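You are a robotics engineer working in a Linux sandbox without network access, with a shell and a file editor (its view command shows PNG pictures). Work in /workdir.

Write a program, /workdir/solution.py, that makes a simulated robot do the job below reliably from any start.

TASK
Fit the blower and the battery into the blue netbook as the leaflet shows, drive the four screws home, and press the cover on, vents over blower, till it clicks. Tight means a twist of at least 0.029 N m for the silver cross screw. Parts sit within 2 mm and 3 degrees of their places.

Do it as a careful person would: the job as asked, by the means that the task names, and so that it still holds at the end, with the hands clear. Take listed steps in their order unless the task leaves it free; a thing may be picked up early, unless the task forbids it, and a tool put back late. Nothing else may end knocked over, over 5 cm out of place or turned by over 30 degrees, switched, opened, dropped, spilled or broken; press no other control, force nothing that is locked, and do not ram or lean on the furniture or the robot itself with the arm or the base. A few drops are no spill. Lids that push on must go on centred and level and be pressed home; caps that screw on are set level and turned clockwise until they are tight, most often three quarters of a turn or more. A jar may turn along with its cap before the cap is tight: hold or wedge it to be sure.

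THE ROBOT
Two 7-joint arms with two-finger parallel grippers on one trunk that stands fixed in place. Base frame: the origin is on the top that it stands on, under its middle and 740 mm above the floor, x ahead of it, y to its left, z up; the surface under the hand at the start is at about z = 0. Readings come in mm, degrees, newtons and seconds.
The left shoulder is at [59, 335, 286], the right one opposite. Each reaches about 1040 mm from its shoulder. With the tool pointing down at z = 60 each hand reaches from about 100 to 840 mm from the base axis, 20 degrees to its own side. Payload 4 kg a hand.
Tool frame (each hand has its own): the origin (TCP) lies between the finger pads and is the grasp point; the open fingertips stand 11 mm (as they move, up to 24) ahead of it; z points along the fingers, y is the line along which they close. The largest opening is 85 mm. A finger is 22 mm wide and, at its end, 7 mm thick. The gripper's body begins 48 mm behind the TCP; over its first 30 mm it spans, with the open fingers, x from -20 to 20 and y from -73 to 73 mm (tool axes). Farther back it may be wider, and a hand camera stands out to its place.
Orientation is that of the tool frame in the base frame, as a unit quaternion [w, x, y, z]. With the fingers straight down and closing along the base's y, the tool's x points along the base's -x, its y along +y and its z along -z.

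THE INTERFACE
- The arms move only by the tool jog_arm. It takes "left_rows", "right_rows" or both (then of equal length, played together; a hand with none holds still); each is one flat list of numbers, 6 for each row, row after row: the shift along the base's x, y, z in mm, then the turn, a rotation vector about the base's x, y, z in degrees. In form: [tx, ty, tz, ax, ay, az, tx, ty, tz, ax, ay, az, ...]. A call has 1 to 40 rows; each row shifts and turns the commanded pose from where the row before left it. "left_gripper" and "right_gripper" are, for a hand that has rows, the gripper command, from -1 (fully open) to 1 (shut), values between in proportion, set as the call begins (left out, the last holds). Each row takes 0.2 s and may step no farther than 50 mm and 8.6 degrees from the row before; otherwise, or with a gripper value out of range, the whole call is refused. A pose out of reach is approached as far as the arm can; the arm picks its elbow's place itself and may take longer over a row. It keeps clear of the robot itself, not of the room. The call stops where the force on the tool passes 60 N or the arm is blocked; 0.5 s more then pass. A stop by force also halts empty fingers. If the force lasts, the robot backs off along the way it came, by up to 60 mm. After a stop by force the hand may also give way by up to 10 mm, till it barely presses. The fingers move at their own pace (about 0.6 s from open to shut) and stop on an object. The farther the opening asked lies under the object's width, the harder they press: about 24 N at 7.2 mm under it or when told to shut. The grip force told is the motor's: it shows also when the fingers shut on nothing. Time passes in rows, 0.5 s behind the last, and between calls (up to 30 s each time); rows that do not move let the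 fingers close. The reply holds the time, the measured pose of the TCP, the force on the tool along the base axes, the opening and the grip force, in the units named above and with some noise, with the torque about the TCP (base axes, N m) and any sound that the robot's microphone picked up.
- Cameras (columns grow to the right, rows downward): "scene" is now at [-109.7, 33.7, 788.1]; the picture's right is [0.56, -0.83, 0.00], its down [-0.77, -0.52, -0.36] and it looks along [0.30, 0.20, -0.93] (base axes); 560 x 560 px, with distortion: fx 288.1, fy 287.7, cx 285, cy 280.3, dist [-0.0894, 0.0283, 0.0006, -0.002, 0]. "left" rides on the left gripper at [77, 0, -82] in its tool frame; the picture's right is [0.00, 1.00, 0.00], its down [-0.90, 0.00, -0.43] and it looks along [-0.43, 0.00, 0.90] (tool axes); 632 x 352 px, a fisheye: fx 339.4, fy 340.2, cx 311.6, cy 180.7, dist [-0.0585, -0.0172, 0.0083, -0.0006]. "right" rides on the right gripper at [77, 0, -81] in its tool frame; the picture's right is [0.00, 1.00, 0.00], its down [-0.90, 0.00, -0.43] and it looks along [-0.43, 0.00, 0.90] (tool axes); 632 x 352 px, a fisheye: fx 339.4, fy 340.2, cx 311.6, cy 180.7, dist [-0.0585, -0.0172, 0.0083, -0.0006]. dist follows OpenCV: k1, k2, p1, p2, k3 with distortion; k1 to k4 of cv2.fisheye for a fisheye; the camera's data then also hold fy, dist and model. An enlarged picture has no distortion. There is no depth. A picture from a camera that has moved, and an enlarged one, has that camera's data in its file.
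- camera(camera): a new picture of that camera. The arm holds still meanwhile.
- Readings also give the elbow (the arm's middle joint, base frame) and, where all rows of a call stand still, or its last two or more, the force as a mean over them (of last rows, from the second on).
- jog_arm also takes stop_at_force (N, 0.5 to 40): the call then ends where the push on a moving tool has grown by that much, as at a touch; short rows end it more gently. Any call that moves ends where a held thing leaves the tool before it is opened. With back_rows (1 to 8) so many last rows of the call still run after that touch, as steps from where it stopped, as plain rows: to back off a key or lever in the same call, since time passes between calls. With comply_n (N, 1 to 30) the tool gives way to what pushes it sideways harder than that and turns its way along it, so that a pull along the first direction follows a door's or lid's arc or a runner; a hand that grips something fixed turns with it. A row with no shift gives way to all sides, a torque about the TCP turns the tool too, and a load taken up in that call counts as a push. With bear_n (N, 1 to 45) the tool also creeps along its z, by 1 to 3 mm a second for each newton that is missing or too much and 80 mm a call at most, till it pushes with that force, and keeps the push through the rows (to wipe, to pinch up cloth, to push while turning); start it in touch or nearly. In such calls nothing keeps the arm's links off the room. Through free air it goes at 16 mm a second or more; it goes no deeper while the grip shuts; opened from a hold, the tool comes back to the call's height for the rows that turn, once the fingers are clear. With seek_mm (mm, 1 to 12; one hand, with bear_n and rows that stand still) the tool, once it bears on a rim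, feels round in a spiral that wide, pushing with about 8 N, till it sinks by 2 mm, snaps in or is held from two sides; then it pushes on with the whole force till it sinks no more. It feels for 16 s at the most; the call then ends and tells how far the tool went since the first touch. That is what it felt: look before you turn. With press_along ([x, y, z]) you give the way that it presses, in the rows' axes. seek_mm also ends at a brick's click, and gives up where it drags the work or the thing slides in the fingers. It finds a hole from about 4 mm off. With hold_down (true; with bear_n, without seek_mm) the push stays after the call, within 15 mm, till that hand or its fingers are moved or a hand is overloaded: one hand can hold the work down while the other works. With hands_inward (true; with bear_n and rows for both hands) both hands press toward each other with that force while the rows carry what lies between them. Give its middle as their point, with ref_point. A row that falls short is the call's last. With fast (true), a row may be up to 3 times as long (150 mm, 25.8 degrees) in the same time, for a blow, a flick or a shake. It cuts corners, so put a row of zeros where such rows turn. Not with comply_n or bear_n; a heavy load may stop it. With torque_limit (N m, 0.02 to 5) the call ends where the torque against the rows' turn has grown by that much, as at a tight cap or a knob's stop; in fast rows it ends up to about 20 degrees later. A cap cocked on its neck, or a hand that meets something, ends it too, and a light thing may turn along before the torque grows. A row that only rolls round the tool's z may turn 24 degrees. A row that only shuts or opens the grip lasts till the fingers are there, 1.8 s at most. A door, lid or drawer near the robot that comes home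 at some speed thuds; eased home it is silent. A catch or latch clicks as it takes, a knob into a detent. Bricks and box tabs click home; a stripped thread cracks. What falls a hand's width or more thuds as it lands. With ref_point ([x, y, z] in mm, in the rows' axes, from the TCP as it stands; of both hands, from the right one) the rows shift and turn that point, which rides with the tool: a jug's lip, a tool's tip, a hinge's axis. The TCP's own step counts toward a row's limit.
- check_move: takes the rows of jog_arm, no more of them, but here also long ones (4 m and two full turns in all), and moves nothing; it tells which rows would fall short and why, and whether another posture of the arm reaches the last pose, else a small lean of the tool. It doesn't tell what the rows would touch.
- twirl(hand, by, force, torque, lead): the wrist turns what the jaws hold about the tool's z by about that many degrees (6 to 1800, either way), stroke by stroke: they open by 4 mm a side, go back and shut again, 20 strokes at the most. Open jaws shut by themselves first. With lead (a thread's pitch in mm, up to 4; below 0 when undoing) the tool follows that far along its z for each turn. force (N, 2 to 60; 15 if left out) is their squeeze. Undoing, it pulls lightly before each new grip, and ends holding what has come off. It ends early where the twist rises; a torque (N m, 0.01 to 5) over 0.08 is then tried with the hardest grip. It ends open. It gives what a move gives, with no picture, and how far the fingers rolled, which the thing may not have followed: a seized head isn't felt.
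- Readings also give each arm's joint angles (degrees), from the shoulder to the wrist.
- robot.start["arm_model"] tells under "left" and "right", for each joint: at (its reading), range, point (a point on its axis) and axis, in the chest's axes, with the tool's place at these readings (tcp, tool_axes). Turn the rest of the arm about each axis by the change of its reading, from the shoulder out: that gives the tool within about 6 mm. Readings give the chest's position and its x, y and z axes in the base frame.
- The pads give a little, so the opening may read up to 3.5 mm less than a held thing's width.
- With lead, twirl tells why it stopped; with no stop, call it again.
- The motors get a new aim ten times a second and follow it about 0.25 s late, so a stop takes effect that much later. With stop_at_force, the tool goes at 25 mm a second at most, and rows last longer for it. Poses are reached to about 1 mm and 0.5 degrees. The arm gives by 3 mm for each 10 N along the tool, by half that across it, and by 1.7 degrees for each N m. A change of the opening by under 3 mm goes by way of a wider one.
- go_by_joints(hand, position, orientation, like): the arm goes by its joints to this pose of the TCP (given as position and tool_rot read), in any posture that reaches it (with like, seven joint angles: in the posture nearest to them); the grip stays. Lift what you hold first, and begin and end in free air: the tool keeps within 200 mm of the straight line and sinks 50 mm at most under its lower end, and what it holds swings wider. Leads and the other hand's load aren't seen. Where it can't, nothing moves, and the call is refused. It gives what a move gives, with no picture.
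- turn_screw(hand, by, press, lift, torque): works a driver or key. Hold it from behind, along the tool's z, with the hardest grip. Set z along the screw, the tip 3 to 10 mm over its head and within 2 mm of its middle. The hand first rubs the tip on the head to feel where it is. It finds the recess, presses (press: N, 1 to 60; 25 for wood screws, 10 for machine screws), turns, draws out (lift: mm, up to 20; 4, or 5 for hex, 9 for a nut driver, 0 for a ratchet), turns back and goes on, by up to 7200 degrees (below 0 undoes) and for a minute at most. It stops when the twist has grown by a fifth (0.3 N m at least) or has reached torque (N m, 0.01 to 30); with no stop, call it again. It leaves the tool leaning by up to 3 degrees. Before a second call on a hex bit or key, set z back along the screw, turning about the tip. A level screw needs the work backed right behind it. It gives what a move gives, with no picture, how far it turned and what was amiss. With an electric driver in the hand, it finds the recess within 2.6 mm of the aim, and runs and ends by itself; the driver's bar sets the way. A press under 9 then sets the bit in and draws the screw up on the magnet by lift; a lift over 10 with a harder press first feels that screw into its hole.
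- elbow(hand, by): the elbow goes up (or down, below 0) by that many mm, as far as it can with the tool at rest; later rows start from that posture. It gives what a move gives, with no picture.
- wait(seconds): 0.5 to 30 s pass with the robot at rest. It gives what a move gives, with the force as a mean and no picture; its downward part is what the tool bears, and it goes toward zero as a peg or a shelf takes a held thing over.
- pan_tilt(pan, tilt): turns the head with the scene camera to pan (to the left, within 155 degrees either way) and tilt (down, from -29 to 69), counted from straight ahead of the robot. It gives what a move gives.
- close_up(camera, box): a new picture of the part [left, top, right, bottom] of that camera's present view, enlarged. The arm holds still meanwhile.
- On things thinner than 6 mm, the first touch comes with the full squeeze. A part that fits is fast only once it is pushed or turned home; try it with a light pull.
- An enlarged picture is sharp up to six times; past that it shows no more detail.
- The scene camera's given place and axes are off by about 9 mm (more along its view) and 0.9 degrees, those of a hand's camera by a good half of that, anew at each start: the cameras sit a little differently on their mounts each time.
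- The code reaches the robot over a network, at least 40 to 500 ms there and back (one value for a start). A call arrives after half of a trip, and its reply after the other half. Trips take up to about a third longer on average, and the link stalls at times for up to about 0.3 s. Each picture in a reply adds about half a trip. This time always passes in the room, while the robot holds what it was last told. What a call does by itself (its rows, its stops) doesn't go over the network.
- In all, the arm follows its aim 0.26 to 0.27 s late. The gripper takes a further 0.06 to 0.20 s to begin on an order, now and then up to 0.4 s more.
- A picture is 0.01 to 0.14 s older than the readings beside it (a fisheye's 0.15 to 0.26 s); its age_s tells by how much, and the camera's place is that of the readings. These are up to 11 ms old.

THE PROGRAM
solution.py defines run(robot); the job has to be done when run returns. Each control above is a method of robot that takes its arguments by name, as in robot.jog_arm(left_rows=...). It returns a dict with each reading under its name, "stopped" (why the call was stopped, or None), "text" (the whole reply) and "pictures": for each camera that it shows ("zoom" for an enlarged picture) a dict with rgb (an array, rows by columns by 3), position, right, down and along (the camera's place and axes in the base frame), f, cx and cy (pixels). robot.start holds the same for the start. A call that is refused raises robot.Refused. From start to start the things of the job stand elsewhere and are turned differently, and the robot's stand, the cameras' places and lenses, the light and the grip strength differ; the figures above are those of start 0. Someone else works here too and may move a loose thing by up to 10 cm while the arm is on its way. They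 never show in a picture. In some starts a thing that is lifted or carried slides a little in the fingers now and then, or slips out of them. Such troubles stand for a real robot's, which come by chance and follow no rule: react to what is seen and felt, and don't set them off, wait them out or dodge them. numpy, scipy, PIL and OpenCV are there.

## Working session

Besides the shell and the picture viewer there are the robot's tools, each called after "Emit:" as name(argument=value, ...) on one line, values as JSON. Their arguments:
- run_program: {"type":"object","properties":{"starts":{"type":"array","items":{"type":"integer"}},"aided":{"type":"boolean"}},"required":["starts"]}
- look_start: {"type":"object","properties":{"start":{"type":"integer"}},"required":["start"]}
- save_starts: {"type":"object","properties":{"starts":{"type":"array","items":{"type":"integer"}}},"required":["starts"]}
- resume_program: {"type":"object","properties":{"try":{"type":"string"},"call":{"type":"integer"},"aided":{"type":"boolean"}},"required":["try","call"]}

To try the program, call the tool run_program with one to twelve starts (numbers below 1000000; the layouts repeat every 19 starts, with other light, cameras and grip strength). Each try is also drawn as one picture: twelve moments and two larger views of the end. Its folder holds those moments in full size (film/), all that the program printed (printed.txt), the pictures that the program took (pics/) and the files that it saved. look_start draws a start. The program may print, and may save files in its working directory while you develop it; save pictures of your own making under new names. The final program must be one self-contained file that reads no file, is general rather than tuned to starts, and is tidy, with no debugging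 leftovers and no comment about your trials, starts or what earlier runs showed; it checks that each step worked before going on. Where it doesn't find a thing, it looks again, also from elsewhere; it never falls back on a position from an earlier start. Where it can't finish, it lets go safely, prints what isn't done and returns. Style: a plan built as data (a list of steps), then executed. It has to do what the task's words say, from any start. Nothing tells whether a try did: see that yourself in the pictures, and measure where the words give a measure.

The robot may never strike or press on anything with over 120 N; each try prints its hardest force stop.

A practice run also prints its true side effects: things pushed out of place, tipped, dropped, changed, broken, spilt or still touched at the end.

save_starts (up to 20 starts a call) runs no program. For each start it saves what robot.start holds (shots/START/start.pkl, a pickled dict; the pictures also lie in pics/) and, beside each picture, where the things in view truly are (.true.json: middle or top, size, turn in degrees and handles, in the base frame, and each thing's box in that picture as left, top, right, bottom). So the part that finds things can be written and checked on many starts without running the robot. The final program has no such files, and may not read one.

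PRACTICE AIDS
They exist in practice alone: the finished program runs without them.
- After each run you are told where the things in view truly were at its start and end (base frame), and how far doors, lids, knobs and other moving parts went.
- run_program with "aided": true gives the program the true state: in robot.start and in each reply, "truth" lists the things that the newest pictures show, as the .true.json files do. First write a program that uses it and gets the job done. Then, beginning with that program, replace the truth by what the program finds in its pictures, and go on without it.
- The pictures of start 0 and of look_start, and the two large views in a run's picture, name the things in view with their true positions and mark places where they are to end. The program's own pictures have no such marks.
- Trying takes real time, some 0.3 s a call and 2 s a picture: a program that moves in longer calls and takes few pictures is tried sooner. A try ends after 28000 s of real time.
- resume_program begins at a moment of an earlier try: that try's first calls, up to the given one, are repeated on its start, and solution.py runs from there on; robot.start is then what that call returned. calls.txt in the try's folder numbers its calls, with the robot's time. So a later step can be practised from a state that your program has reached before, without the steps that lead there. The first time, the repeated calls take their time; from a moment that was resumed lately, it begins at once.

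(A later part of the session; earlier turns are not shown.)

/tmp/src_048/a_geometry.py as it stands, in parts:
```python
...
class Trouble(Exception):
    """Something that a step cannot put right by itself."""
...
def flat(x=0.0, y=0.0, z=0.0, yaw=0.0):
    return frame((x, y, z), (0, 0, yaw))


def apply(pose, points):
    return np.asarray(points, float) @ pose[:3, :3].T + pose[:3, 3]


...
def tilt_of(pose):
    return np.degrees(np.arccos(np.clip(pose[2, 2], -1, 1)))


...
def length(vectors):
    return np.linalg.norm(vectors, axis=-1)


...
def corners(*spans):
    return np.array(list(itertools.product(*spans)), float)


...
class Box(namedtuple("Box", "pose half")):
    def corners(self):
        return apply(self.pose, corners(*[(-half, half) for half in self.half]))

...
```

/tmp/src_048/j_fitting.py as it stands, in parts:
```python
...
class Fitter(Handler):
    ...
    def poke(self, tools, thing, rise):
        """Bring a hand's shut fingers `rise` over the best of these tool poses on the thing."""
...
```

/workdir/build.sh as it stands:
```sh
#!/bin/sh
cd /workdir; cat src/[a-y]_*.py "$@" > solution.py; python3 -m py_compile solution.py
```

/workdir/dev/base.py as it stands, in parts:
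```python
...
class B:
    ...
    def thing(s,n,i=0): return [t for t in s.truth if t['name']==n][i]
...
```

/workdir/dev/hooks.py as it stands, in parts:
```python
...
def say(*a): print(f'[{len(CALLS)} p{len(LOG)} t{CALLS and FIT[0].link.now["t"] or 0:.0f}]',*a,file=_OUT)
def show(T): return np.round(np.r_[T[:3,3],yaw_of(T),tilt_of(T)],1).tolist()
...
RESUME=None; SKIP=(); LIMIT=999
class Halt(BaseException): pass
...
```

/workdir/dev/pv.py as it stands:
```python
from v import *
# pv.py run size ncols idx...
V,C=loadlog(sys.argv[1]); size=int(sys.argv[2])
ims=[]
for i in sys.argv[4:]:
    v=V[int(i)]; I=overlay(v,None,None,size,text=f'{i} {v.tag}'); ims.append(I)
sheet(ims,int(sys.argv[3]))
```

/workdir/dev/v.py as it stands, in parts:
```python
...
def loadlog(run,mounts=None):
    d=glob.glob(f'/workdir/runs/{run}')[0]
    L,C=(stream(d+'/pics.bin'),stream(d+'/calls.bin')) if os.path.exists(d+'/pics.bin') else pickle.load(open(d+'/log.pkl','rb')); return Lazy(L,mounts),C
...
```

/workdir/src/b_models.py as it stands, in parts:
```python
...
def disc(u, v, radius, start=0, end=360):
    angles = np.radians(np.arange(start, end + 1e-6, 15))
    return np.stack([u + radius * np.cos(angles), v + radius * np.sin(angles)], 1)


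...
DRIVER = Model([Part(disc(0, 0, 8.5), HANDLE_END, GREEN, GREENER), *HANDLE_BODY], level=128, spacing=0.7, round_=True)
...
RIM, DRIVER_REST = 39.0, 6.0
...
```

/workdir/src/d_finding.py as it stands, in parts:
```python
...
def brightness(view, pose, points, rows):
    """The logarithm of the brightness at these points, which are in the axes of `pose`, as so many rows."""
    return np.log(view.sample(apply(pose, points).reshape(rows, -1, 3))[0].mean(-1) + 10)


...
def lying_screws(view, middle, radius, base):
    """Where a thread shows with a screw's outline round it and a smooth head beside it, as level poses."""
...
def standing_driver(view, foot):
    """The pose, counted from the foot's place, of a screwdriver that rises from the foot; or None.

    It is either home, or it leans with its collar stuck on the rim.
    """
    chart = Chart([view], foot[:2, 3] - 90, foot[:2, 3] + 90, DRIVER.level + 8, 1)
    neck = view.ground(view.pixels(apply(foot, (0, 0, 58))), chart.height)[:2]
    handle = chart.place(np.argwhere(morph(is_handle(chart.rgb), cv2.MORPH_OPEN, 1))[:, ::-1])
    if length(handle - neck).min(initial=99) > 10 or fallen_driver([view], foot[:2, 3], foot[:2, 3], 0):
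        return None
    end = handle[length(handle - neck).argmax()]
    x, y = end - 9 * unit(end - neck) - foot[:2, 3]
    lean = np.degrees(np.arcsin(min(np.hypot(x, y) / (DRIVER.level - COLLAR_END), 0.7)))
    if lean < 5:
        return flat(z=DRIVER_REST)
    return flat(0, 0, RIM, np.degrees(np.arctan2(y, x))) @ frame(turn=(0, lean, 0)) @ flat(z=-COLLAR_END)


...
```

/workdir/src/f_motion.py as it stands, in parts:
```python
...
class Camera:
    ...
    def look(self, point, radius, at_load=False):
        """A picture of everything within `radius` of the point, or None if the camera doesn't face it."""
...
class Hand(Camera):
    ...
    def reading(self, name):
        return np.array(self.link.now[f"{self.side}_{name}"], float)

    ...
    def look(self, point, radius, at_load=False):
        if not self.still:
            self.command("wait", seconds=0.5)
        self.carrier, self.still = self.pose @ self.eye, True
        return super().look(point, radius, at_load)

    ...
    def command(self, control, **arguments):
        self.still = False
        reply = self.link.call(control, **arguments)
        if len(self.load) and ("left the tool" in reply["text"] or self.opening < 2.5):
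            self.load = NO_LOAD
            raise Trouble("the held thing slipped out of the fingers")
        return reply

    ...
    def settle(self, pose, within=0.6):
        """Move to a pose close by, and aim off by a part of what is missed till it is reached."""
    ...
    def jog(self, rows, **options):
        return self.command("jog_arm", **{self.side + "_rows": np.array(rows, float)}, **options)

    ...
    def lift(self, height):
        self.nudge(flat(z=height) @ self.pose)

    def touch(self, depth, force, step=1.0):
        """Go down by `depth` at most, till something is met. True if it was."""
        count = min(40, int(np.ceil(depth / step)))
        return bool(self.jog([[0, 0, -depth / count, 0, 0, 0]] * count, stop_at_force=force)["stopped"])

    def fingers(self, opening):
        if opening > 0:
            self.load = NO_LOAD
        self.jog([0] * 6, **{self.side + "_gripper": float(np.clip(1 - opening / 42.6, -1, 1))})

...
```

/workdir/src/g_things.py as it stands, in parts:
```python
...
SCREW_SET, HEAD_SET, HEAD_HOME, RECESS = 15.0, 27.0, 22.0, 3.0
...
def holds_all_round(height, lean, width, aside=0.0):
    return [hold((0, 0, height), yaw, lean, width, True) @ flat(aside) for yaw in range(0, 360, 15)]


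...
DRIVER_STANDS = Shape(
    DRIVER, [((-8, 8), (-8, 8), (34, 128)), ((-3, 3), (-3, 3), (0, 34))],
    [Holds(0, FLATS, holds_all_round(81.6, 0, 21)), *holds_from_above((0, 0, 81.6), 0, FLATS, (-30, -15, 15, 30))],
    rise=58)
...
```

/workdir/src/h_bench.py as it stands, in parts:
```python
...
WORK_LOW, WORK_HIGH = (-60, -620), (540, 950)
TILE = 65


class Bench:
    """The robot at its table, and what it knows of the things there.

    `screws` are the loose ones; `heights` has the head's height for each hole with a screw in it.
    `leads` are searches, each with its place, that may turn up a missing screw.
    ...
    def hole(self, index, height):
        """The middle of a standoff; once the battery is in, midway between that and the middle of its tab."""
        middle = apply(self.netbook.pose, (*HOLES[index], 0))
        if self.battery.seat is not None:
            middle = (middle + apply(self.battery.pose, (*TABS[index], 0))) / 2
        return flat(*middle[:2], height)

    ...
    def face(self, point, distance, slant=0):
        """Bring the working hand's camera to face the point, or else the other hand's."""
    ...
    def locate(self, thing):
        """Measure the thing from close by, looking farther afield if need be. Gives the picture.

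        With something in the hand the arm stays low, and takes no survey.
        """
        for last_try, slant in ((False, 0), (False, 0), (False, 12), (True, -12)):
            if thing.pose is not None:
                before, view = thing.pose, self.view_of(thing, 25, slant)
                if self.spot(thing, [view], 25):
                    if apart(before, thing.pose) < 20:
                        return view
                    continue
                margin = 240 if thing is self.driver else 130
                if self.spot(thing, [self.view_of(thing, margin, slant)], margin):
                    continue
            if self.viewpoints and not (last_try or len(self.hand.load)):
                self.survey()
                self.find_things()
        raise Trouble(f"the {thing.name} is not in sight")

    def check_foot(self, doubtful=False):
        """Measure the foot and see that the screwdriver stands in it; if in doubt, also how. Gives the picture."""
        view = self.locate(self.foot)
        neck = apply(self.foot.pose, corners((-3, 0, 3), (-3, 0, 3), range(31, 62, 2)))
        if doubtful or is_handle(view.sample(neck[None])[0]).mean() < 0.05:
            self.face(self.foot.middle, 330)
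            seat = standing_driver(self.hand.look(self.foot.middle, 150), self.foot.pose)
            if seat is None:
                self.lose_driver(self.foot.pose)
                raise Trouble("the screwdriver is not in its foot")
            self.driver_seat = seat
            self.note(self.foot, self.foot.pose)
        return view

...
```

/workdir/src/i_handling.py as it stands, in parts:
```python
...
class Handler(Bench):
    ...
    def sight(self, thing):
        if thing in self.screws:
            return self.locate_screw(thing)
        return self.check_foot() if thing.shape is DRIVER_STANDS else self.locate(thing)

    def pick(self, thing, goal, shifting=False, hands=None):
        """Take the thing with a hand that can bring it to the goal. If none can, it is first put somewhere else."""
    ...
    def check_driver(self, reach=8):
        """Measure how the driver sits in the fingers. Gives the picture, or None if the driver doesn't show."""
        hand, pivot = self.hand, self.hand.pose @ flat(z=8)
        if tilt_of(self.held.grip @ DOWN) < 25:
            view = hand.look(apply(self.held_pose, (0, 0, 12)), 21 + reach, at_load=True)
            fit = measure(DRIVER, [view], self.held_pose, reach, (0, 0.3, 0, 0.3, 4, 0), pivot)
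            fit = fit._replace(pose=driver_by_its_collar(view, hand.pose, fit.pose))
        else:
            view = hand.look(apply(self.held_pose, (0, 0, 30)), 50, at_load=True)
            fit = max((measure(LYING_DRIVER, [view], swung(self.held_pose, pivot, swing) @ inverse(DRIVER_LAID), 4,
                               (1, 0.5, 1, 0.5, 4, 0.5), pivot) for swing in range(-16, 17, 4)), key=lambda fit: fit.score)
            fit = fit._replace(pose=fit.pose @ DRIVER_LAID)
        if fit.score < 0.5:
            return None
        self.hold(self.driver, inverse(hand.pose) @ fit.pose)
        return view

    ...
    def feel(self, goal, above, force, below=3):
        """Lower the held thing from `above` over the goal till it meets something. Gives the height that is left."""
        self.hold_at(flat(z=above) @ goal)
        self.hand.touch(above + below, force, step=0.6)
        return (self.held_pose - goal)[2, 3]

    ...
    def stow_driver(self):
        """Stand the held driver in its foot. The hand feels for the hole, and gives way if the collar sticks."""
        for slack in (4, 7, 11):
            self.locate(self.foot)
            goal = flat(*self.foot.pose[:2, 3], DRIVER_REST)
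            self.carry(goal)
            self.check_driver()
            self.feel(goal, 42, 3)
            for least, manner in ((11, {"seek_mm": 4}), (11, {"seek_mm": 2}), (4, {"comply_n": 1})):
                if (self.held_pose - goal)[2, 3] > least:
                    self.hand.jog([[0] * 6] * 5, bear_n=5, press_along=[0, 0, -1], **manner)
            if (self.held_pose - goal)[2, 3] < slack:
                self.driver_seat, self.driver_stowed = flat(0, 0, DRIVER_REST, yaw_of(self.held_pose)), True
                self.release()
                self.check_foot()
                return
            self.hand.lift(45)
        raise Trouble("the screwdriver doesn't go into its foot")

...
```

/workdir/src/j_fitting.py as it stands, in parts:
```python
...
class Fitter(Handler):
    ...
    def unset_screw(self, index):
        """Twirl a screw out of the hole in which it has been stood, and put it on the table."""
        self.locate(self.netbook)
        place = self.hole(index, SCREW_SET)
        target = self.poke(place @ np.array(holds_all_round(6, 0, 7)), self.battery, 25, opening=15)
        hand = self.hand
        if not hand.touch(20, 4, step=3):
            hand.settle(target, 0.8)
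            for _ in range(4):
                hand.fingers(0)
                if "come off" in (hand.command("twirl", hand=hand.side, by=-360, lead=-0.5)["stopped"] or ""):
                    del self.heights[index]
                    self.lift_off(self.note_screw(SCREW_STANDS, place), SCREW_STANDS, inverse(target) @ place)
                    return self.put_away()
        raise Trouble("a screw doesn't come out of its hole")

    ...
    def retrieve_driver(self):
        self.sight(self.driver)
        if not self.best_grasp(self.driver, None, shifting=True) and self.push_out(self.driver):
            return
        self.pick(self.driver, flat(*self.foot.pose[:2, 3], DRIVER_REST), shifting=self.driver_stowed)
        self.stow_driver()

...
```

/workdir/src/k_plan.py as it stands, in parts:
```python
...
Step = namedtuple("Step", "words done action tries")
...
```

```bash
cd /workdir; python3 - <<'E'
import re
def sub(path,a,b):
    s=open(path).read(); assert s.count(a)==1,(path,a,s.count(a)); open(path,'w').write(s.replace(a,b))
sub('src/h_bench.py','''            self.face(self.foot.middle, 330)
''','''            self.face(apply(self.foot.pose, (0, 0, DRIVER_REST + DRIVER.level + 5)), 210)
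''')
sub('src/d_finding.py','min(initial=99) > 10 or','min(initial=99) > 20 or')
sub('src/h_bench.py','''raise Trouble(f"the {thing.name} is not in sight")''','''raise Unseen(f"the {thing.name} is not in sight")''')
sub('src/h_bench.py','''TILE = 65

''','''TILE = 65


class Unseen(Trouble):
    """A thing has been looked for in vain."""

''')
sub('src/j_fitting.py','''        self.sight(self.driver)
        if not self.best_grasp''','''        """Stand the driver upright in its foot. If it lies nowhere, it may still be there."""
        try:
            self.sight(self.driver)
        except Unseen:
            self.driver.shape, self.driver_stowed = DRIVER_STANDS, True
            return self.check_foot(doubtful=True)
        if not self.best_grasp''')
sub('src/i_handling.py','for swing in range(-16, 17, 4))','for swing in range(-28, 29, 4))')
sub('src/i_handling.py','''            self.feel(goal, 42, 3)
''','''            caught = self.feel(goal, 42, 3) > 4
''')
sub('src/i_handling.py','''            if (self.held_pose - goal)[2, 3] < slack:
                self.driver_seat''','''            if (self.held_pose - goal)[2, 3] < slack and tilt_of(self.held_pose) < 5:
                self.driver_seat''')
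sub('src/i_handling.py','''                self.check_foot()
                return
''','''                self.check_foot(doubtful=caught)
                return
''')
E
grep -n "STEP\|TROUBLE\|take \|lower_fingers" runs/056_start133/trace.txt | cut -c1-200 | tail -60
```

```text
123:[171 p40 t291] STEP 9 stand stray screws on the table | screws [('ST', 117.8, -68.5, 0.0), ('ST', 241.2, -81.7, 0.0), ('ST', 78.4, -205.4, 0.0), ('LI', 212.7, 312.1, 10.0)] {}
147:[185 p43 t314]   lower_fingers battery [234.7, 199.8, 31.6, 90.3, 180.0] -> True
151:[188 p43 t319]   take battery -> True
160:[197 p44 t336] STEP 10 stand stray screws on the table | screws [('ST', 117.8, -68.5, 0.0), ('ST', 241.2, -81.7, 0.0), ('ST', 78.4, -205.4, 0.0), ('LI', 213.0, 312.0, 10.0)] {}
174:[209 p45 t368] STEP 11 stand stray screws on the table | screws [('ST', 117.8, -68.5, 0.0), ('ST', 241.2, -81.7, 0.0), ('ST', 78.4, -205.4, 0.0), ('LI', 217.6, 301.3, 10.0)] {}
188:[217 p46 t391] STEP 12 stand stray screws on the table | screws [('ST', 117.8, -68.5, 0.0), ('ST', 241.2, -81.7, 0.0), ('ST', 78.4, -205.4, 0.0), ('LI', 218.8, 299.2, 10.0)] {}
202:[225 p47 t415] STEP 13 stand stray screws on the table | screws [('ST', 117.8, -68.5, 0.0), ('ST', 241.2, -81.7, 0.0), ('ST', 78.4, -205.4, 0.0), ('LI', 219.2, 301.7, 10.0)] {}
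216:[233 p48 t446] STEP 14 stand stray screws on the table | screws [('ST', 117.8, -68.5, 0.0), ('ST', 241.2, -81.7, 0.0), ('ST', 78.4, -205.4, 0.0), ('LI', 217.1, 297.3, 10.0)] {}
230:[246 p49 t477] STEP 15 stand stray screws on the table | screws [('ST', 117.8, -68.5, 0.0), ('ST', 241.2, -81.7, 0.0), ('ST', 78.4, -205.4, 0.0), ('LI', 217.5, 297.4, 10.0)] {}
245:[256 p50 t505] STEP 16 stand stray screws on the table | screws [('ST', 117.8, -68.5, 0.0), ('ST', 241.2, -81.7, 0.0), ('ST', 78.4, -205.4, 0.0), ('LI', 217.4, 297.9, 10.0)] {}
259:[266 p51 t533] STEP 17 stand stray screws on the table | screws [('ST', 117.8, -68.5, 0.0), ('ST', 241.2, -81.7, 0.0), ('ST', 78.4, -205.4, 0.0), ('LI', 217.6, 298.0, 10.0)] {}
273:[279 p52 t564] STEP 18 stand stray screws on the table | screws [('ST', 117.8, -68.5, 0.0), ('ST', 241.2, -81.7, 0.0), ('ST', 78.4, -205.4, 0.0), ('LI', 216.2, 298.1, 10.0)] {}
287:[292 p53 t595] STEP 19 stand stray screws on the table | screws [('ST', 117.8, -68.5, 0.0), ('ST', 241.2, -81.7, 0.0), ('ST', 78.4, -205.4, 0.0), ('LI', 216.5, 298.9, 10.0)] {}
301:[305 p54 t627] STEP 20 stand stray screws on the table | screws [('ST', 117.8, -68.5, 0.0), ('ST', 241.2, -81.7, 0.0), ('ST', 78.4, -205.4, 0.0), ('LI', 221.1, 300.4, 10.0)] {}
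315:[315 p55 t655] STEP 21 stand stray screws on the table | screws [('ST', 117.8, -68.5, 0.0), ('ST', 241.2, -81.7, 0.0), ('ST', 78.4, -205.4, 0.0), ('LI', 216.7, 298.4, 10.0)] {}
329:[328 p56 t688] STEP 22 stand stray screws on the table | screws [('ST', 117.8, -68.5, 0.0), ('ST', 241.2, -81.7, 0.0), ('ST', 78.4, -205.4, 0.0), ('LI', 215.9, 298.4, 10.0)] {}
343:[332 p57 t694] STEP 23 look for a missing screw | screws [('ST', 117.8, -68.5, 0.0), ('ST', 241.2, -81.7, 0.0), ('ST', 78.4, -205.4, 0.0)] {}
353:[365 p69 t748] STEP 24 fit the battery | screws [('ST', 117.8, -68.5, 0.0), ('ST', 241.2, -81.7, 0.0), ('ST', 78.4, -205.4, 0.0)] {}
362:[375 p71 t773]   lower_fingers battery [305.7, -12.5, 33.8, 2.9, 180.0] -> True
365:[378 p71 t778]   take battery -> True
378:[392 p73 t804] STEP 25 stand a screw in hole 1 | screws [('ST', 117.8, -68.5, 0.0), ('ST', 241.3, -81.7, 0.0), ('ST', 78.4, -205.4, 0.0)] {}
385:[400 p75 t819]   take screw 3 -> False
390:[410 p78 t831] TROUBLE Trouble('a screw is not where it was') at locate_screw < sight < pick < set_screw
391:[410 p78 t831] STEP 26 raise the hand clear and empty it | screws [('ST', 117.8, -68.5, 0.0), ('ST', 78.4, -205.4, 0.0)] {}
393:[412 p78 t834] STEP 27 look for a missing screw | screws [('ST', 117.8, -68.5, 0.0), ('ST', 78.4, -205.4, 0.0)] {}
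404:[449 p91 t877] STEP 28 stand stray screws on the table | screws [('ST', 117.8, -68.5, 0.0), ('ST', 78.4, -205.4, 0.0), ('LI', 196.7, -6.6, 0.0)] {}
419:[460 p93 t895]   lower_fingers screw 6 [186.9, 7.0, 24.8, -53.3, 131.0] -> True
423:[463 p93 t898]   take screw 6 -> True
426:[472 p93 t921] STEP 29 stand a screw in hole 1 | screws [('ST', 117.8, -68.5, 0.0), ('ST', 78.4, -205.4, 0.0), ('ST', 260.0, -79.9, 0.0)] {}
432:[484 p95 t939]   lower_fingers screw 6 [261.0, -80.8, 30.6, -45.0, 180.0] -> True
435:[487 p95 t943]   take screw 6 -> True
443:[509 p98 t974] STEP 30 drop test
449:[519 p100 t994]   lower_fingers screw 2 [116.2, -66.6, 30.6, -165.0, 180.0] -> True
453:[522 p100 t998]   take screw 2 -> True
457:[527 p100 t1006] TROUBLE Trouble('test drop')
458:[527 p100 t1006] STEP 31 raise the hand clear and empty it | screws [('ST', 116.2, -66.6, 0.0), ('ST', 78.4, -205.4, 0.0)] {0: 27.0}
460:[529 p100 t1008] STEP 32 look for a missing screw | screws [('ST', 78.4, -205.4, 0.0)] {0: 27.0}
468:[553 p110 t1037] STEP 33 stand stray screws on the table | screws [('ST', 78.4, -205.4, 0.0), ('LI', 198.4, 208.2, 10.0), ('LI', 243.9, 134.9, 18.6)] {0: 27.0}
489:[582 p117 t1095]   lower_fingers screw 8 [249.2, 151.3, 42.0, -123.9, 125.0] -> True
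492:[585 p117 t1099]   take screw 8 -> False
498:[599 p119 t1122]   lower_fingers screw 8 [256.8, 149.0, 42.0, -128.4, 125.0] -> True
501:[602 p119 t1125]   take screw 8 -> False
507:[616 p121 t1147]   lower_fingers screw 8 [256.7, 148.9, 42.0, -128.1, 125.0] -> True
510:[619 p121 t1150]   take screw 8 -> False
519:[639 p123 t1192]   lower_fingers screw 8 [256.9, 148.5, 42.0, -128.9, 125.0] -> True
522:[642 p123 t1196]   take screw 8 -> False
528:[656 p125 t1218]   lower_fingers screw 8 [256.8, 149.3, 42.0, -127.8, 125.0] -> True
531:[659 p125 t1222]   take screw 8 -> False
532:[659 p125 t1222] TROUBLE Trouble('the screw 8 could not be gripped') at pick < stand_stray
533:[659 p125 t1222] STEP 34 raise the hand clear and empty it | screws [('ST', 78.4, -205.4, 0.0), ('LI', 198.4, 208.2, 10.0), ('LI', 246.4, 135.8, 18.6)] {0: 27.0}
535:[661 p125 t1224] STEP 35 stand stray screws on the table | screws [('ST', 78.4, -205.4, 0.0), ('LI', 198.4, 208.2, 10.0), ('LI', 246.4, 135.8, 18.6)] {0: 27.0}
537:[661 p125 t1224] STEP 36 look for a missing screw | screws [('ST', 78.4, -205.4, 0.0), ('LI', 198.4, 208.2, 10.0)] {0: 27.0}
539:[666 p126 t1230] STEP 37 stand stray screws on the table | screws [('ST', 78.4, -205.4, 0.0), ('LI', 198.4, 208.2, 10.0), ('LI', 300.7, 276.1, 14.6)] {0: 27.0}
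543:[675 p129 t1239] TROUBLE Trouble('a screw is not where it was') at locate_screw < stand_stray
544:[675 p129 t1239] STEP 38 raise the hand clear and empty it | screws [('ST', 78.4, -205.4, 0.0), ('LI', 198.4, 208.2, 10.0)] {0: 27.0}
546:[677 p129 t1242] STEP 39 look for a missing screw | screws [('ST', 78.4, -205.4, 0.0), ('LI', 198.4, 208.2, 10.0)] {0: 27.0}
550:[691 p135 t1258] STEP 40 stand stray screws on the table | screws [('ST', 78.4, -205.4, 0.0), ('LI', 198.4, 208.2, 10.0)] {0: 27.0}
569:[713 p137 t1452] TROUBLE Trouble("a screw doesn't come out of its hole") at unset_screw < make_way < stand_stray
570:[713 p137 t1452] STEP 41 raise the hand clear and empty it | screws [('ST', 78.4, -205.4, 0.0), ('LI', 197.1, 208.6, 10.0)] {0: 27.0}
572:[715 p137 t1454] STEP 42 stand stray screws on the table | screws [('ST', 78.4, -205.4, 0.0), ('LI', 197.1, 208.6, 10.0)] {0: 27.0}
```

```bash
cd /workdir; sed -n 468,532p runs/056_start133/trace.txt | cut -c1-230; cd dev; python3 pv.py 056_start133 400 4 115 116 117 118 120 122 124 125
```

```text
[553 p110 t1037] STEP 33 stand stray screws on the table | screws [('ST', 78.4, -205.4, 0.0), ('LI', 198.4, 208.2, 10.0), ('LI', 243.9, 134.9, 18.6)] {0: 27.0}
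[556 p111 t1041]   screws_in p110 [243.9, 134.9, 18.6] 16 -> [[SCREW_LIES [235.9, 114.0, 18.6, -114.6, 0.0]]]
[556 p111 t1041]   accept screw 8 -> False
[556 p111 t1041]   best_grasp screw 8 -> Grasp(right [0.0, -0.0, 30.6, 105.0, 0.0] [51.0, 53.0, 0.0, 77.0, -0.0, 50.0, 119.0] 28)
[556 p111 t1041]   best_grasp screw 8 -> Grasp(right [0.0, 0.0, 30.6, 75.0, 0.0] [51.0, 33.0, 0.0, 130.0, -0.0, 17.0, 89.0] 28)
[556 p111 t1041]   best_grasp screw 8 -> Grasp(right [0.0, -0.0, 30.6, 105.0, 0.0] [56.0, 60.0, 0.0, 59.0, -0.0, 61.0, 115.0] 29)
[556 p111 t1041]   best_grasp screw 8 -> Grasp(right [0.0, 0.0, 30.6, 60.0, 0.0] [42.0, 36.0, 0.0, 120.0, -0.0, 24.0, 84.0] 29)
[556 p111 t1041]   best_grasp screw 8 -> Grasp(left [17.0, -0.0, 23.4, -0.0, 55.0] [98.0, 60.0, 25.0, 102.0, 10.0, 67.0, -149.0] 7)
[556 p111 t1041]   best_grasp screw 8 -> Grasp(left [17.0, -0.0, 23.4, -0.0, 55.0] [98.0, 60.0, 25.0, 102.0, 10.0, 67.0, -149.0] 7)
[556 p111 t1041]   best_grasp screw 8 -> Grasp(left [17.0, -0.0, 23.4, -0.0, 55.0] [98.0, 60.0, 25.0, 102.0, 10.0, 67.0, -149.0] 7)
[556 p111 t1041]   best_grasp screw 8 -> Grasp(left [17.0, -0.0, 23.4, -0.0, 55.0] [98.0, 60.0, 25.0, 102.0, 10.0, 67.0, -149.0] 7)
[556 p111 t1041]   best_grasp screw 8 -> Grasp(left [17.0, -0.0, 23.4, -0.0, 55.0] [98.0, 60.0, 25.0, 102.0, 10.0, 67.0, -149.0] 7)
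[562 p112 t1055]   search NETBOOK [p111] -> Fit([278.2, 200.1, 0.0, -90.3, 0.0] 0.88 0.80)
[573 p116 t1077]   search NETBOOK [p112] -> Fit([278.3, 200.2, -1.0, -90.3, 0.3] 0.93 0.80)
[573 p116 t1077]   search NETBOOK [p113] -> Fit([283.6, 203.9, -1.4, -90.2, 0.2] 0.96 0.96)
[573 p116 t1077]   search NETBOOK [p114] -> Fit([287.8, 200.3, -1.2, -90.3, 0.1] 0.95 0.80)
[573 p116 t1077]   search NETBOOK [p115] -> Fit([287.5, 199.8, -1.1, -90.2, 0.3] 0.94 0.89)
[573 p116 t1077]   measure NETBOOK [p112 p113 p114 p115] -> Fit([283.1, 199.4, -0.1, -90.1, 0.0] 0.93 0.97)
[576 p117 t1083]   screws_in p116 [235.9, 114.0, 18.6] 16 -> [[SCREW_LIES [239.7, 137.2, 18.6, 56.1, 0.0]]]
[576 p117 t1083]   best_grasp screw 8 -> Grasp(left [17.0, 0.0, 23.4, 0.0, 55.0] [-24.0, 57.0, -25.0, 128.0, -33.0, 40.0, 160.0] 18)
[577 p117 t1086]   jog {'left_gripper': 0.647887323943662} [253.6, 144.6, 85.5, -120.0, 155.1] j3,7 [0.0, 149.0] open 14.8 [0.4, -0.6, 0.9] [-0.01, 0.0, 0.02] 
[582 p117 t1095]   lower_fingers screw 8 [249.2, 151.3, 42.0, -123.9, 125.0] -> True
[583 p117 t1096]   jog {'left_gripper': 1.0} [249.2, 151.2, 42.4, -123.9, 124.8] j3,7 [-30.0, 153.0] open 0.0 [-0.4, 0.0, -0.7] [-0.01, 0.01, -0.01] 
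[584 p117 t1098]   jog {'left_gripper': 0.647887323943662} [249.2, 151.2, 42.4, -123.9, 124.8] j3,7 [-30.0, 153.0] open 14.8 [0.9, 0.1, 0.2] [-0.02, 0.0, -0.01] 
[585 p117 t1099]   take screw 8 -> False
[585 p117 t1099]   best_grasp screw 8 -> Grasp(left [17.0, 0.0, 23.4, 0.0, 55.0] [-24.0, 57.0, -25.0, 128.0, -33.0, 40.0, 160.0] 4)
[589 p118 t1104]   screws_in p117 [239.7, 137.2, 18.6] 16 -> []
[592 p119 t1108]   screws_in p118 [239.7, 137.2, 18.6] 16 -> [[SCREW_LIES [246.2, 135.6, 18.6, 51.6, 0.0]]]
[592 p119 t1108]   best_grasp screw 8 -> Grasp(left [17.0, 0.0, 23.4, 0.0, 55.0] [-21.0, 57.0, -25.0, 123.0, -29.0, 44.0, 157.0] 18)
[593 p119 t1110]   jog {'left_gripper': 0.647887323943662} [254.8, 146.0, 92.2, -150.0, 170.1] j3,7 [-0.0, 132.0] open 14.8 [-0.3, 0.2, -0.2] [0.02, 0.02, -0.01] 
[599 p119 t1122]   lower_fingers screw 8 [256.8, 149.0, 42.0, -128.4, 125.0] -> True
[600 p119 t1123]   jog {'left_gripper': 1.0} [257.1, 149.2, 42.2, -128.3, 125.1] j3,7 [-26.0, 155.0] open 0.0 [-0.3, 0.4, -0.2] [-0.02, 0.01, -0.01] 
[601 p119 t1124]   jog {'left_gripper': 0.647887323943662} [257.0, 149.2, 42.3, -128.3, 125.1] j3,7 [-26.0, 155.0] open 14.7 [0.0, 0.0, -0.2] [0.02, 0.0, -0.02] 
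[602 p119 t1125]   take screw 8 -> False
[602 p119 t1125]   best_grasp screw 8 -> Grasp(left [17.0, 0.0, 23.4, 0.0, 55.0] [-21.0, 57.0, -25.0, 123.0, -29.0, 44.0, 157.0] 4)
[606 p120 t1129]   screws_in p119 [246.2, 135.6, 18.6] 16 -> []
[609 p121 t1134]   screws_in p120 [246.2, 135.6, 18.6] 16 -> [[SCREW_LIES [246.2, 135.5, 18.6, 51.9, 0.0]] [SCREW_LIES [238.1, 135.7, 18.6, 117.0, 0.0]]]
[609 p121 t1134]   best_grasp screw 8 -> Grasp(left [17.0, -0.0, 23.4, -0.0, 55.0] [-21.0, 57.0, -25.0, 124.0, -29.0, 44.0, 157.0] 3)
[610 p121 t1136]   jog {'left_gripper': 0.647887323943662} [261.7, 144.6, 92.2, -150.1, 170.0] j3,7 [-0.0, 133.0] open 14.7 [-0.1, -0.2, 0.0] [-0.03, 0.0, -0.01] 
[616 p121 t1147]   lower_fingers screw 8 [256.7, 148.9, 42.0, -128.1, 125.0] -> True
[617 p121 t1148]   jog {'left_gripper': 1.0} [257.2, 149.3, 42.3, -128.3, 125.0] j3,7 [-26.0, 155.0] open 0.0 [-0.7, -0.6, -0.9] [-0.02, -0.02, 0.02] 
[618 p121 t1149]   jog {'left_gripper': 0.647887323943662} [257.2, 149.3, 42.3, -128.3, 125.0] j3,7 [-26.0, 155.0] open 14.8 [0.3, -0.2, 0.9] [0.02, 0.04, -0.03] 
[619 p121 t1150]   take screw 8 -> False
[620 p121 t1154]   jog {'left_gripper': -0.6431924882629108} [257.1, 149.6, 67.0, -128.3, 125.0] j3,7 [-27.0, 153.0] open 70.7 [0.7, -0.5, 0.4] [-0.01, -0.01, -0.02] 
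[625 p121 t1169]   jog {'bear_n': 2, 'press_along': [0, 0, -1], 'stop_at_force': 6} [209.8, 133.1, 47.6, -84.8, 155.1] j3,7 [-11.0, 130.0] open 70.7 [0.8, -1.4, 1.9] [-0.01, -0.12, -0.01] 
[626 p121 t1171]   push_out screw 8 -> True
[626 p121 t1171]   best_grasp screw 8 -> Grasp(left [17.0, 0.0, 23.4, -0.0, 55.0] [-21.0, 57.0, -25.0, 125.0, -30.0, 43.0, 158.0] 3)
[629 p122 t1175]   screws_in p121 [239.0, 135.5, 18.6] 16 -> []
[632 p123 t1178]   screws_in p122 [239.0, 135.5, 18.6] 16 -> [[SCREW_LIES [246.2, 135.3, 18.6, 51.1, 0.0]]]
[632 p123 t1178]   best_grasp screw 8 -> Grasp(left [17.0, 0.0, 23.4, 0.0, 55.0] [-21.0, 57.0, -25.0, 123.0, -29.0, 44.0, 156.0] -12)
[633 p123 t1181]   jog {'left_gripper': 0.647887323943662} [247.6, 150.7, 92.6, -119.9, 170.0] j3,7 [1.0, 111.0] open 15.3 [-0.4, -0.5, -0.2] [0.01, -0.01, 0.03] 
[639 p123 t1192]   lower_fingers screw 8 [256.9, 148.5, 42.0, -128.9, 125.0] -> True
[640 p123 t1194]   jog {'left_gripper': 1.0} [256.8, 148.4, 42.3, -129.2, 125.1] j3,7 [-26.0, 155.0] open 0.0 [-0.5, 0.0, 0.6] [-0.04, 0.02, 0.0] 
[641 p123 t1195]   jog {'left_gripper': 0.647887323943662} [256.7, 148.4, 42.4, -129.2, 125.1] j3,7 [-26.0, 155.0] open 14.8 [-0.6, 0.4, 0.6] [0.0, 0.01, 0.01] 
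[642 p123 t1196]   take screw 8 -> False
[642 p123 t1196]   best_grasp screw 8 -> Grasp(left [17.0, 0.0, 23.4, 0.0, 55.0] [-21.0, 57.0, -25.0, 123.0, -29.0, 44.0, 156.0] -26)
[646 p124 t1200]   screws_in p123 [246.2, 135.3, 18.6] 16 -> []
[649 p125 t1205]   screws_in p124 [246.2, 135.3, 18.6] 16 -> [[SCREW_LIES [246.4, 135.8, 18.6, 52.2, 0.0]]]
[649 p125 t1205]   best_grasp screw 8 -> Grasp(left [17.0, 0.0, 23.4, 0.0, 55.0] [-21.0, 57.0, -25.0, 124.0, -29.0, 43.0, 157.0] -27)
[650 p125 t1206]   jog {'left_gripper': 0.647887323943662} [262.0, 144.0, 92.5, -149.9, 170.0] j3,7 [-0.0, 132.0] open 14.8 [-0.8, 0.3, 0.4] [0.0, 0.01, -0.01] 
[656 p125 t1218]   lower_fingers screw 8 [256.8, 149.3, 42.0, -127.8, 125.0] -> True
[657 p125 t1219]   jog {'left_gripper': 1.0} [256.8, 149.2, 42.2, -127.9, 124.8] j3,7 [-26.0, 155.0] open 0.0 [0.2, 1.0, 0.0] [-0.02, -0.02, -0.01] 
[658 p125 t1221]   jog {'left_gripper': 0.647887323943662} [256.9, 149.3, 42.2, -127.9, 124.8] j3,7 [-26.0, 155.0] open 15.0 [0.1, 0.0, 0.1] [0.01, 0.0, -0.01] 
[659 p125 t1222]   take screw 8 -> False
[659 p125 t1222] TROUBLE Trouble('the screw 8 could not be gripped') at pick < stand_stray
```

View /tmp/a.png

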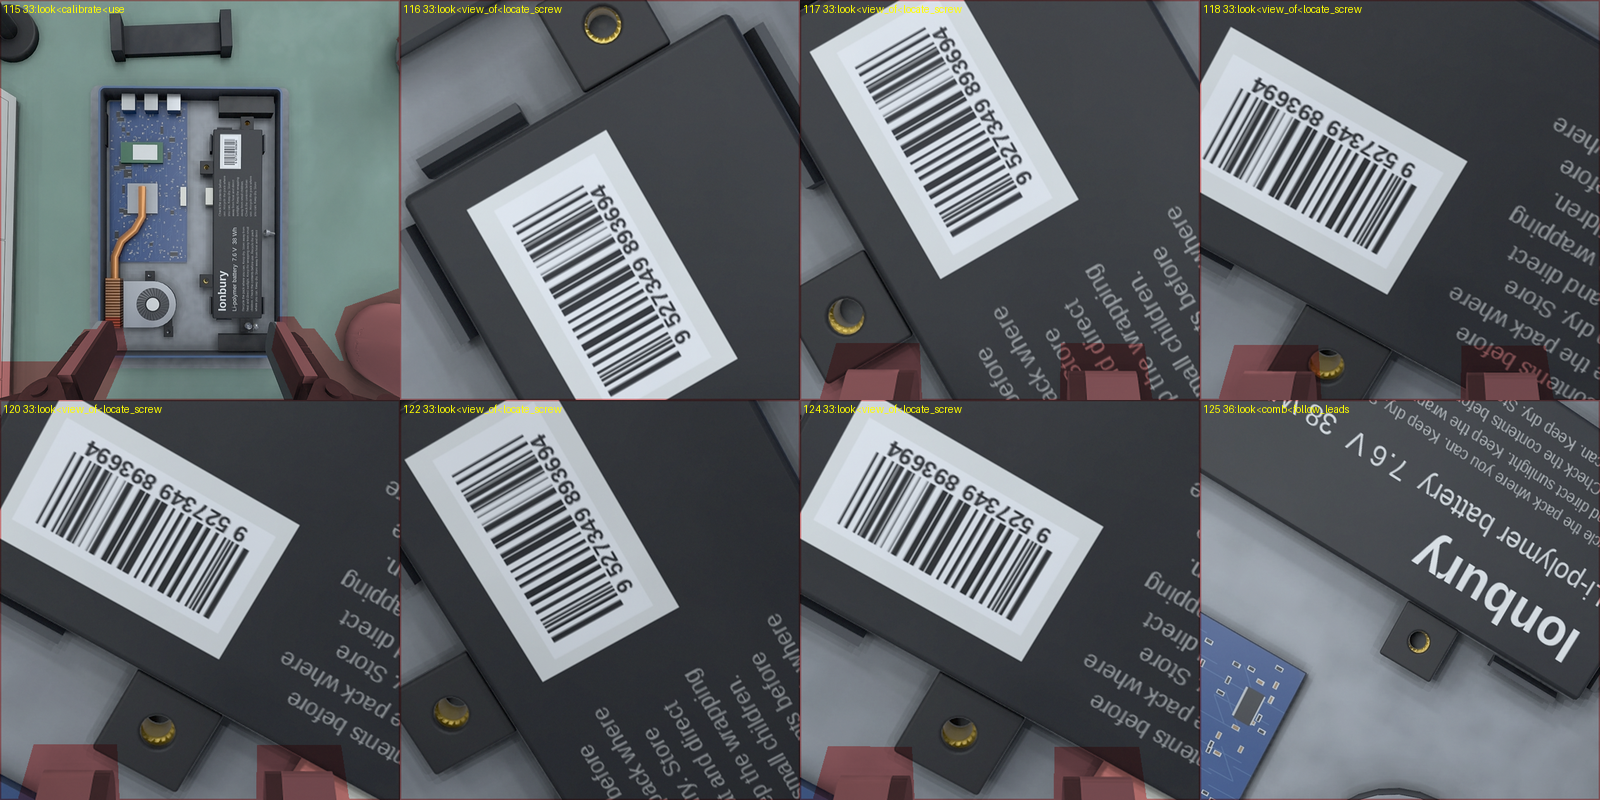

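```bash
cd /workdir/dev; cat > t3.py <<'E'
from v import *
from multiprocessing import Pool
def job(run):
    V,C=loadlog(run); out=[]; n=0
    for i,d in enumerate(V.L):
        if 'locate_screw' not in d['tag'] and 'comb' not in d['tag']: continue
        n+=1
        if n>26: break
        v=V[i]; p=d['point']; r=16 if 'locate_screw' in d['tag'] else 42
        base=p[2]-(4 if r==16 else 0) if p[2]<11 or r==42 else p[2]-4
        try: F=lying_screws(v,p,r,max(base,0))
        except Exception as e: continue
        nxt=V.L[min(i+1,len(V.L)-1)]['truth'] or []
        for pose in F[:2]:
            body=brightness(v,pose,corners(np.linspace(-4.5,0,30),np.linspace(-1.3,1.3,9),(4,)),30)
            ring=brightness(v,pose,np.c_[disc(0,0,9),np.zeros(25)],1)[0]
            T=[t for t in (d['truth'] or [])+nxt if 'silver' in t['name'] and t.get('tilt',0)>50]
            dist=min([length(np.array(t['centre'][:2])-pose[:2,3]) for t in T],default=99)
            out.append((run,i,round(dist,1),round(float(np.ptp(np.percentile(body,(5,95)))),2),round(float(np.exp(np.percentile(body,95))),0),round(float(np.exp(np.percentile(ring,80))),0),round(float(np.ptp(np.percentile(ring,(10,90)))),2)))
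    return out
runs=[p.split('/')[-1] for p in sorted(glob.glob('/workdir/runs/05[46]_start*'))]
with Pool(8) as P:
    for o in P.imap(job,runs):
        for x in o: print(*x)
E
nproc; time timeout 280 python3 t3.py > /tmp/t3.txt; awk '$3>5' /tmp/t3.txt; echo real; awk '$3<=5{print $4,$5,$6,$7}' /tmp/t3.txt | sort -n | awk '{a[NR]=$0} END{for(i=1;i<=NR;i+=int(NR/15)+1)print a[i]; print a[NR-1]; print a[NR], NR}';  awk '$3<=5{print $7,$4,$5,$6}' /tmp/t3.txt | sort -n | tail -5
```

```text
2
054_start120 53 99 1.11 242.0 233.0 1.53
054_start120 53 99 1.18 239.0 240.0 1.58
054_start120 56 99 1.45 205.0 187.0 3.0
054_start120 58 208.5 1.09 127.0 67.0 0.73
054_start120 76 24.3 0.03 59.0 127.0 0.85
054_start120 77 23.9 0.03 65.0 137.0 0.83
054_start123 44 99 1.37 204.0 213.0 1.61
054_start123 44 99 1.32 205.0 192.0 1.61
054_start125 47 18.8 1.03 181.0 137.0 0.48
054_start125 49 20.2 0.73 142.0 114.0 2.49
054_start125 59 146.2 1.08 142.0 113.0 0.51
054_start129 55 99 1.13 231.0 210.0 1.55
054_start129 56 22.8 1.49 180.0 165.0 1.61
054_start129 57 23.5 1.48 190.0 176.0 1.63
054_start129 59 23.6 1.46 178.0 165.0 1.65
054_start129 60 23.4 1.47 179.0 167.0 1.63
054_start129 68 171.5 1.48 238.0 140.0 3.07
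real
0.17 84.0 113.0 0.21
0.24 100.0 116.0 0.21
0.26 112.0 92.0 0.69
0.28 77.0 75.0 0.21
0.31 98.0 85.0 0.73
0.36 96.0 108.0 0.34
0.4 102.0 108.0 0.95
0.45 103.0 107.0 0.75
0.47 102.0 107.0 0.83
0.49 95.0 100.0 0.86
0.56 141.0 188.0 1.55
0.68 158.0 94.0 0.75
0.8 124.0 91.0 0.95
0.92 141.0 99.0 0.93
1.1 145.0 103.0 0.75
1.28 177.0 112.0 1.5
3.27 264.0 57.0 2.11 223
2.11 3.27 264.0 57.0
2.42 0.96 172.0 111.0
2.43 0.93 93.0 104.0
2.44 0.68 131.0 111.0
2.55 0.25 129.0 120.0
real	1m13.752s
user	2m12.318s
sys	0m4.425s
```

```bash
cd /workdir; python3 - <<'E'
def sub(path,a,b):
    s=open(path).read(); assert s.count(a)==1,(path,a,s.count(a)); open(path,'w').write(s.replace(a,b))
sub('src/j_fitting.py','''        target = self.poke(place @ np.array(holds_all_round(6, 0, 7)), self.battery, 25, opening=15)
''','''        leans = np.arange(-8, 9, 2)
        target = self.poke(place @ np.vstack([holds_all_round(6, lean, 7) for lean in leans]), self.battery, 25,
                           np.repeat(3 * np.abs(leans), 24), opening=15)
''')
E
cat > dev/r.py <<'E'
def _exp(f):
    index=0
    f.locate(f.netbook)
    pose=f.hole(index,SCREW_SET)
    target=f.poke(pose@np.array(holds_all_round(6,0,7)),f.battery,25,opening=15); hand=f.hand
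    def tr():
        hand.look(apply(pose,(0,0,12)),20); return [(t['name'][:6],t['centre'],t['yaw'],t.get('tilt')) for t in TRUTH[0] if 'netbook' in t['name'] and 'cover' not in t['name'] or 'silver' in t['name'] and length(np.array(t['centre'][:2])-pose[:2,3])<20]
    say(tr())
    def pull(force,n=6):
        z=hand.pose[2,3]; r=hand.jog([[0,0,1.0,0,0,0]]*n,stop_at_force=force)
        say('pull',force,round(hand.pose[2,3]-z,1),hand.opening,r[hand.side+'_contact_force'],r[hand.side+'_torque'],(r['stopped'] or '')[:20],tr())
        return not r['stopped']
    def grip():
        hand.fingers(15); hand.settle(target,0.8); hand.fingers(0); say('grip',hand.opening,hand.reading('contact_force'),hand.reading('torque'))
    def roll(a,**o):
        r=hand.roll(a,pose,**o); say('roll',a,o,r['stopped'],r[hand.side+'_contact_force'],r[hand.side+'_torque'],tr())
    def twirl(**o):
        r=hand.command('twirl',hand=hand.side,**o); say('twirl',o,r['stopped'],r.get('turned'),hand.opening,r['text'].splitlines()[-1][:200],tr()); return 'come off' in (r['stopped'] or '')
    hand.touch(20,4,step=3)
    trials=[lambda:pull(3) , lambda:pull(6,8), lambda:(roll(45,torque_limit=0.2),pull(3))[1], lambda:(roll(-45,torque_limit=0.1),roll(90,torque_limit=0.2),pull(3))[2],
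            lambda:(hand.jog([[0,0,0.4,0,0,8]]*10,stop_at_force=5),say(hand.reading('contact_force'),hand.reading('torque')),pull(3))[2],
            lambda:twirl(by=-120,lead=-0.5,force=50,torque=0.3), lambda:twirl(by=-120,lead=-2,force=30), lambda:twirl(by=120,lead=0.5,force=30) or twirl(by=-240,lead=-0.7,force=30)]
    for k,t in enumerate(trials):
        grip(); say('TRIAL',k)
        if t():
            say('CAME OFF',k); hand.lift(8); say(tr(),hand.opening)
            if hand.opening>4:
                hand.settle(flat(z=3)@target,0.6); hand.touch(6,2,step=0.6); say('set again',show(hand.pose),show(target))
    hand.fingers(15); hand.lift(25); say(tr())
    raise Halt()
_mp=make_plan; _run2=run
def make_plan(f):
    plan=_mp(f); return [Step('exp',lambda:False,lambda:_exp(f),1)] if RESUME else plan
def run(robot):
    global RESUME
    if robot.start.get('t',0)>5: RESUME=('056_start127',12)
    _run2(robot)
E
./build.sh dev/hooks.py dev/r.py
```

```text
(no output)
```

Emit:
resume_program(try="056_start127", call=259, aided=true)

```text
start 127: the program ran to its end; ended at 555 s after 97 calls; force stops 0; side effects: none; picture: runs/057_start127/film.png
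truly, at the start (base frame, mm): netbook blower middle [46.0, -99.0, 4.0], turned 17.0 degrees; flat netbook battery middle [240.0, -258.0, 17.0], turned 0.0 degrees; silver cross screw middle [221.0, -372.0, 6.0], turned 117.0 degrees; silver cross screw middle [66.0, -106.0, 14.0], turned -100.0 degrees; silver cross screw middle [194.0, -444.0, 6.0], turned -3.0 degrees; blue netbook cover middle [300.0, 289.0, 23.0], turned -153.0 degrees; leaflet middle [493.0, -153.0, 133.0], turned -90.0 degrees; blue netbook middle [235.0, -50.0, 13.0], turned -90.0 degrees; leaflet middle [429.0, -750.0, 133.0], turned -90.0 degrees; green cross screwdriver middle [351.0, -342.0, 70.0], turned -92.0 degrees; battery rest middle [240.0, -265.0, 6.0], turned 0.0 degrees; cover rest middle [355.0, 231.0, 10.0], turned 105.0 degrees; screwdriver foot middle [350.0, -342.0, 20.0], turned -92.0 degrees; mini computer lid middle [215.0, -720.0, 63.0], turned -90.0 degrees; mini computer middle [215.0, -720.0, 29.0], turned -90.0 degrees; new case fan middle [170.0, -550.0, 5.0], turned -90.0 degrees
truly, at the end (base frame, mm): netbook blower middle [278.0, 34.0, 14.0], turned -90.0 degrees; flat netbook battery middle [191.0, -52.0, 15.0], turned -90.0 degrees; silver cross screw middle [151.0, -31.0, 13.0], turned -56.0 degrees; silver cross screw middle [171.0, 61.0, 20.0], turned 1.0 degrees; silver cross screw middle [194.0, -444.0, 6.0], turned -3.0 degrees; blue netbook cover middle [300.0, 289.0, 23.0], turned -153.0 degrees; blue netbook middle [235.0, -51.0, 13.0], turned -90.0 degrees; cover rest middle [355.0, 231.0, 10.0], turned 105.0 degrees; battery rest middle [240.0, -265.0, 6.0], turned 0.0 degrees; leaflet middle [493.0, -153.0, 133.0], turned -90.0 degrees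; green cross screwdriver middle [351.0, -342.0, 70.0], turned -92.0 degrees; screwdriver foot middle [350.0, -342.0, 20.0], turned -92.0 degrees; screw rail middle [150.0, -385.0, 9.0], turned -90.0 degrees
```

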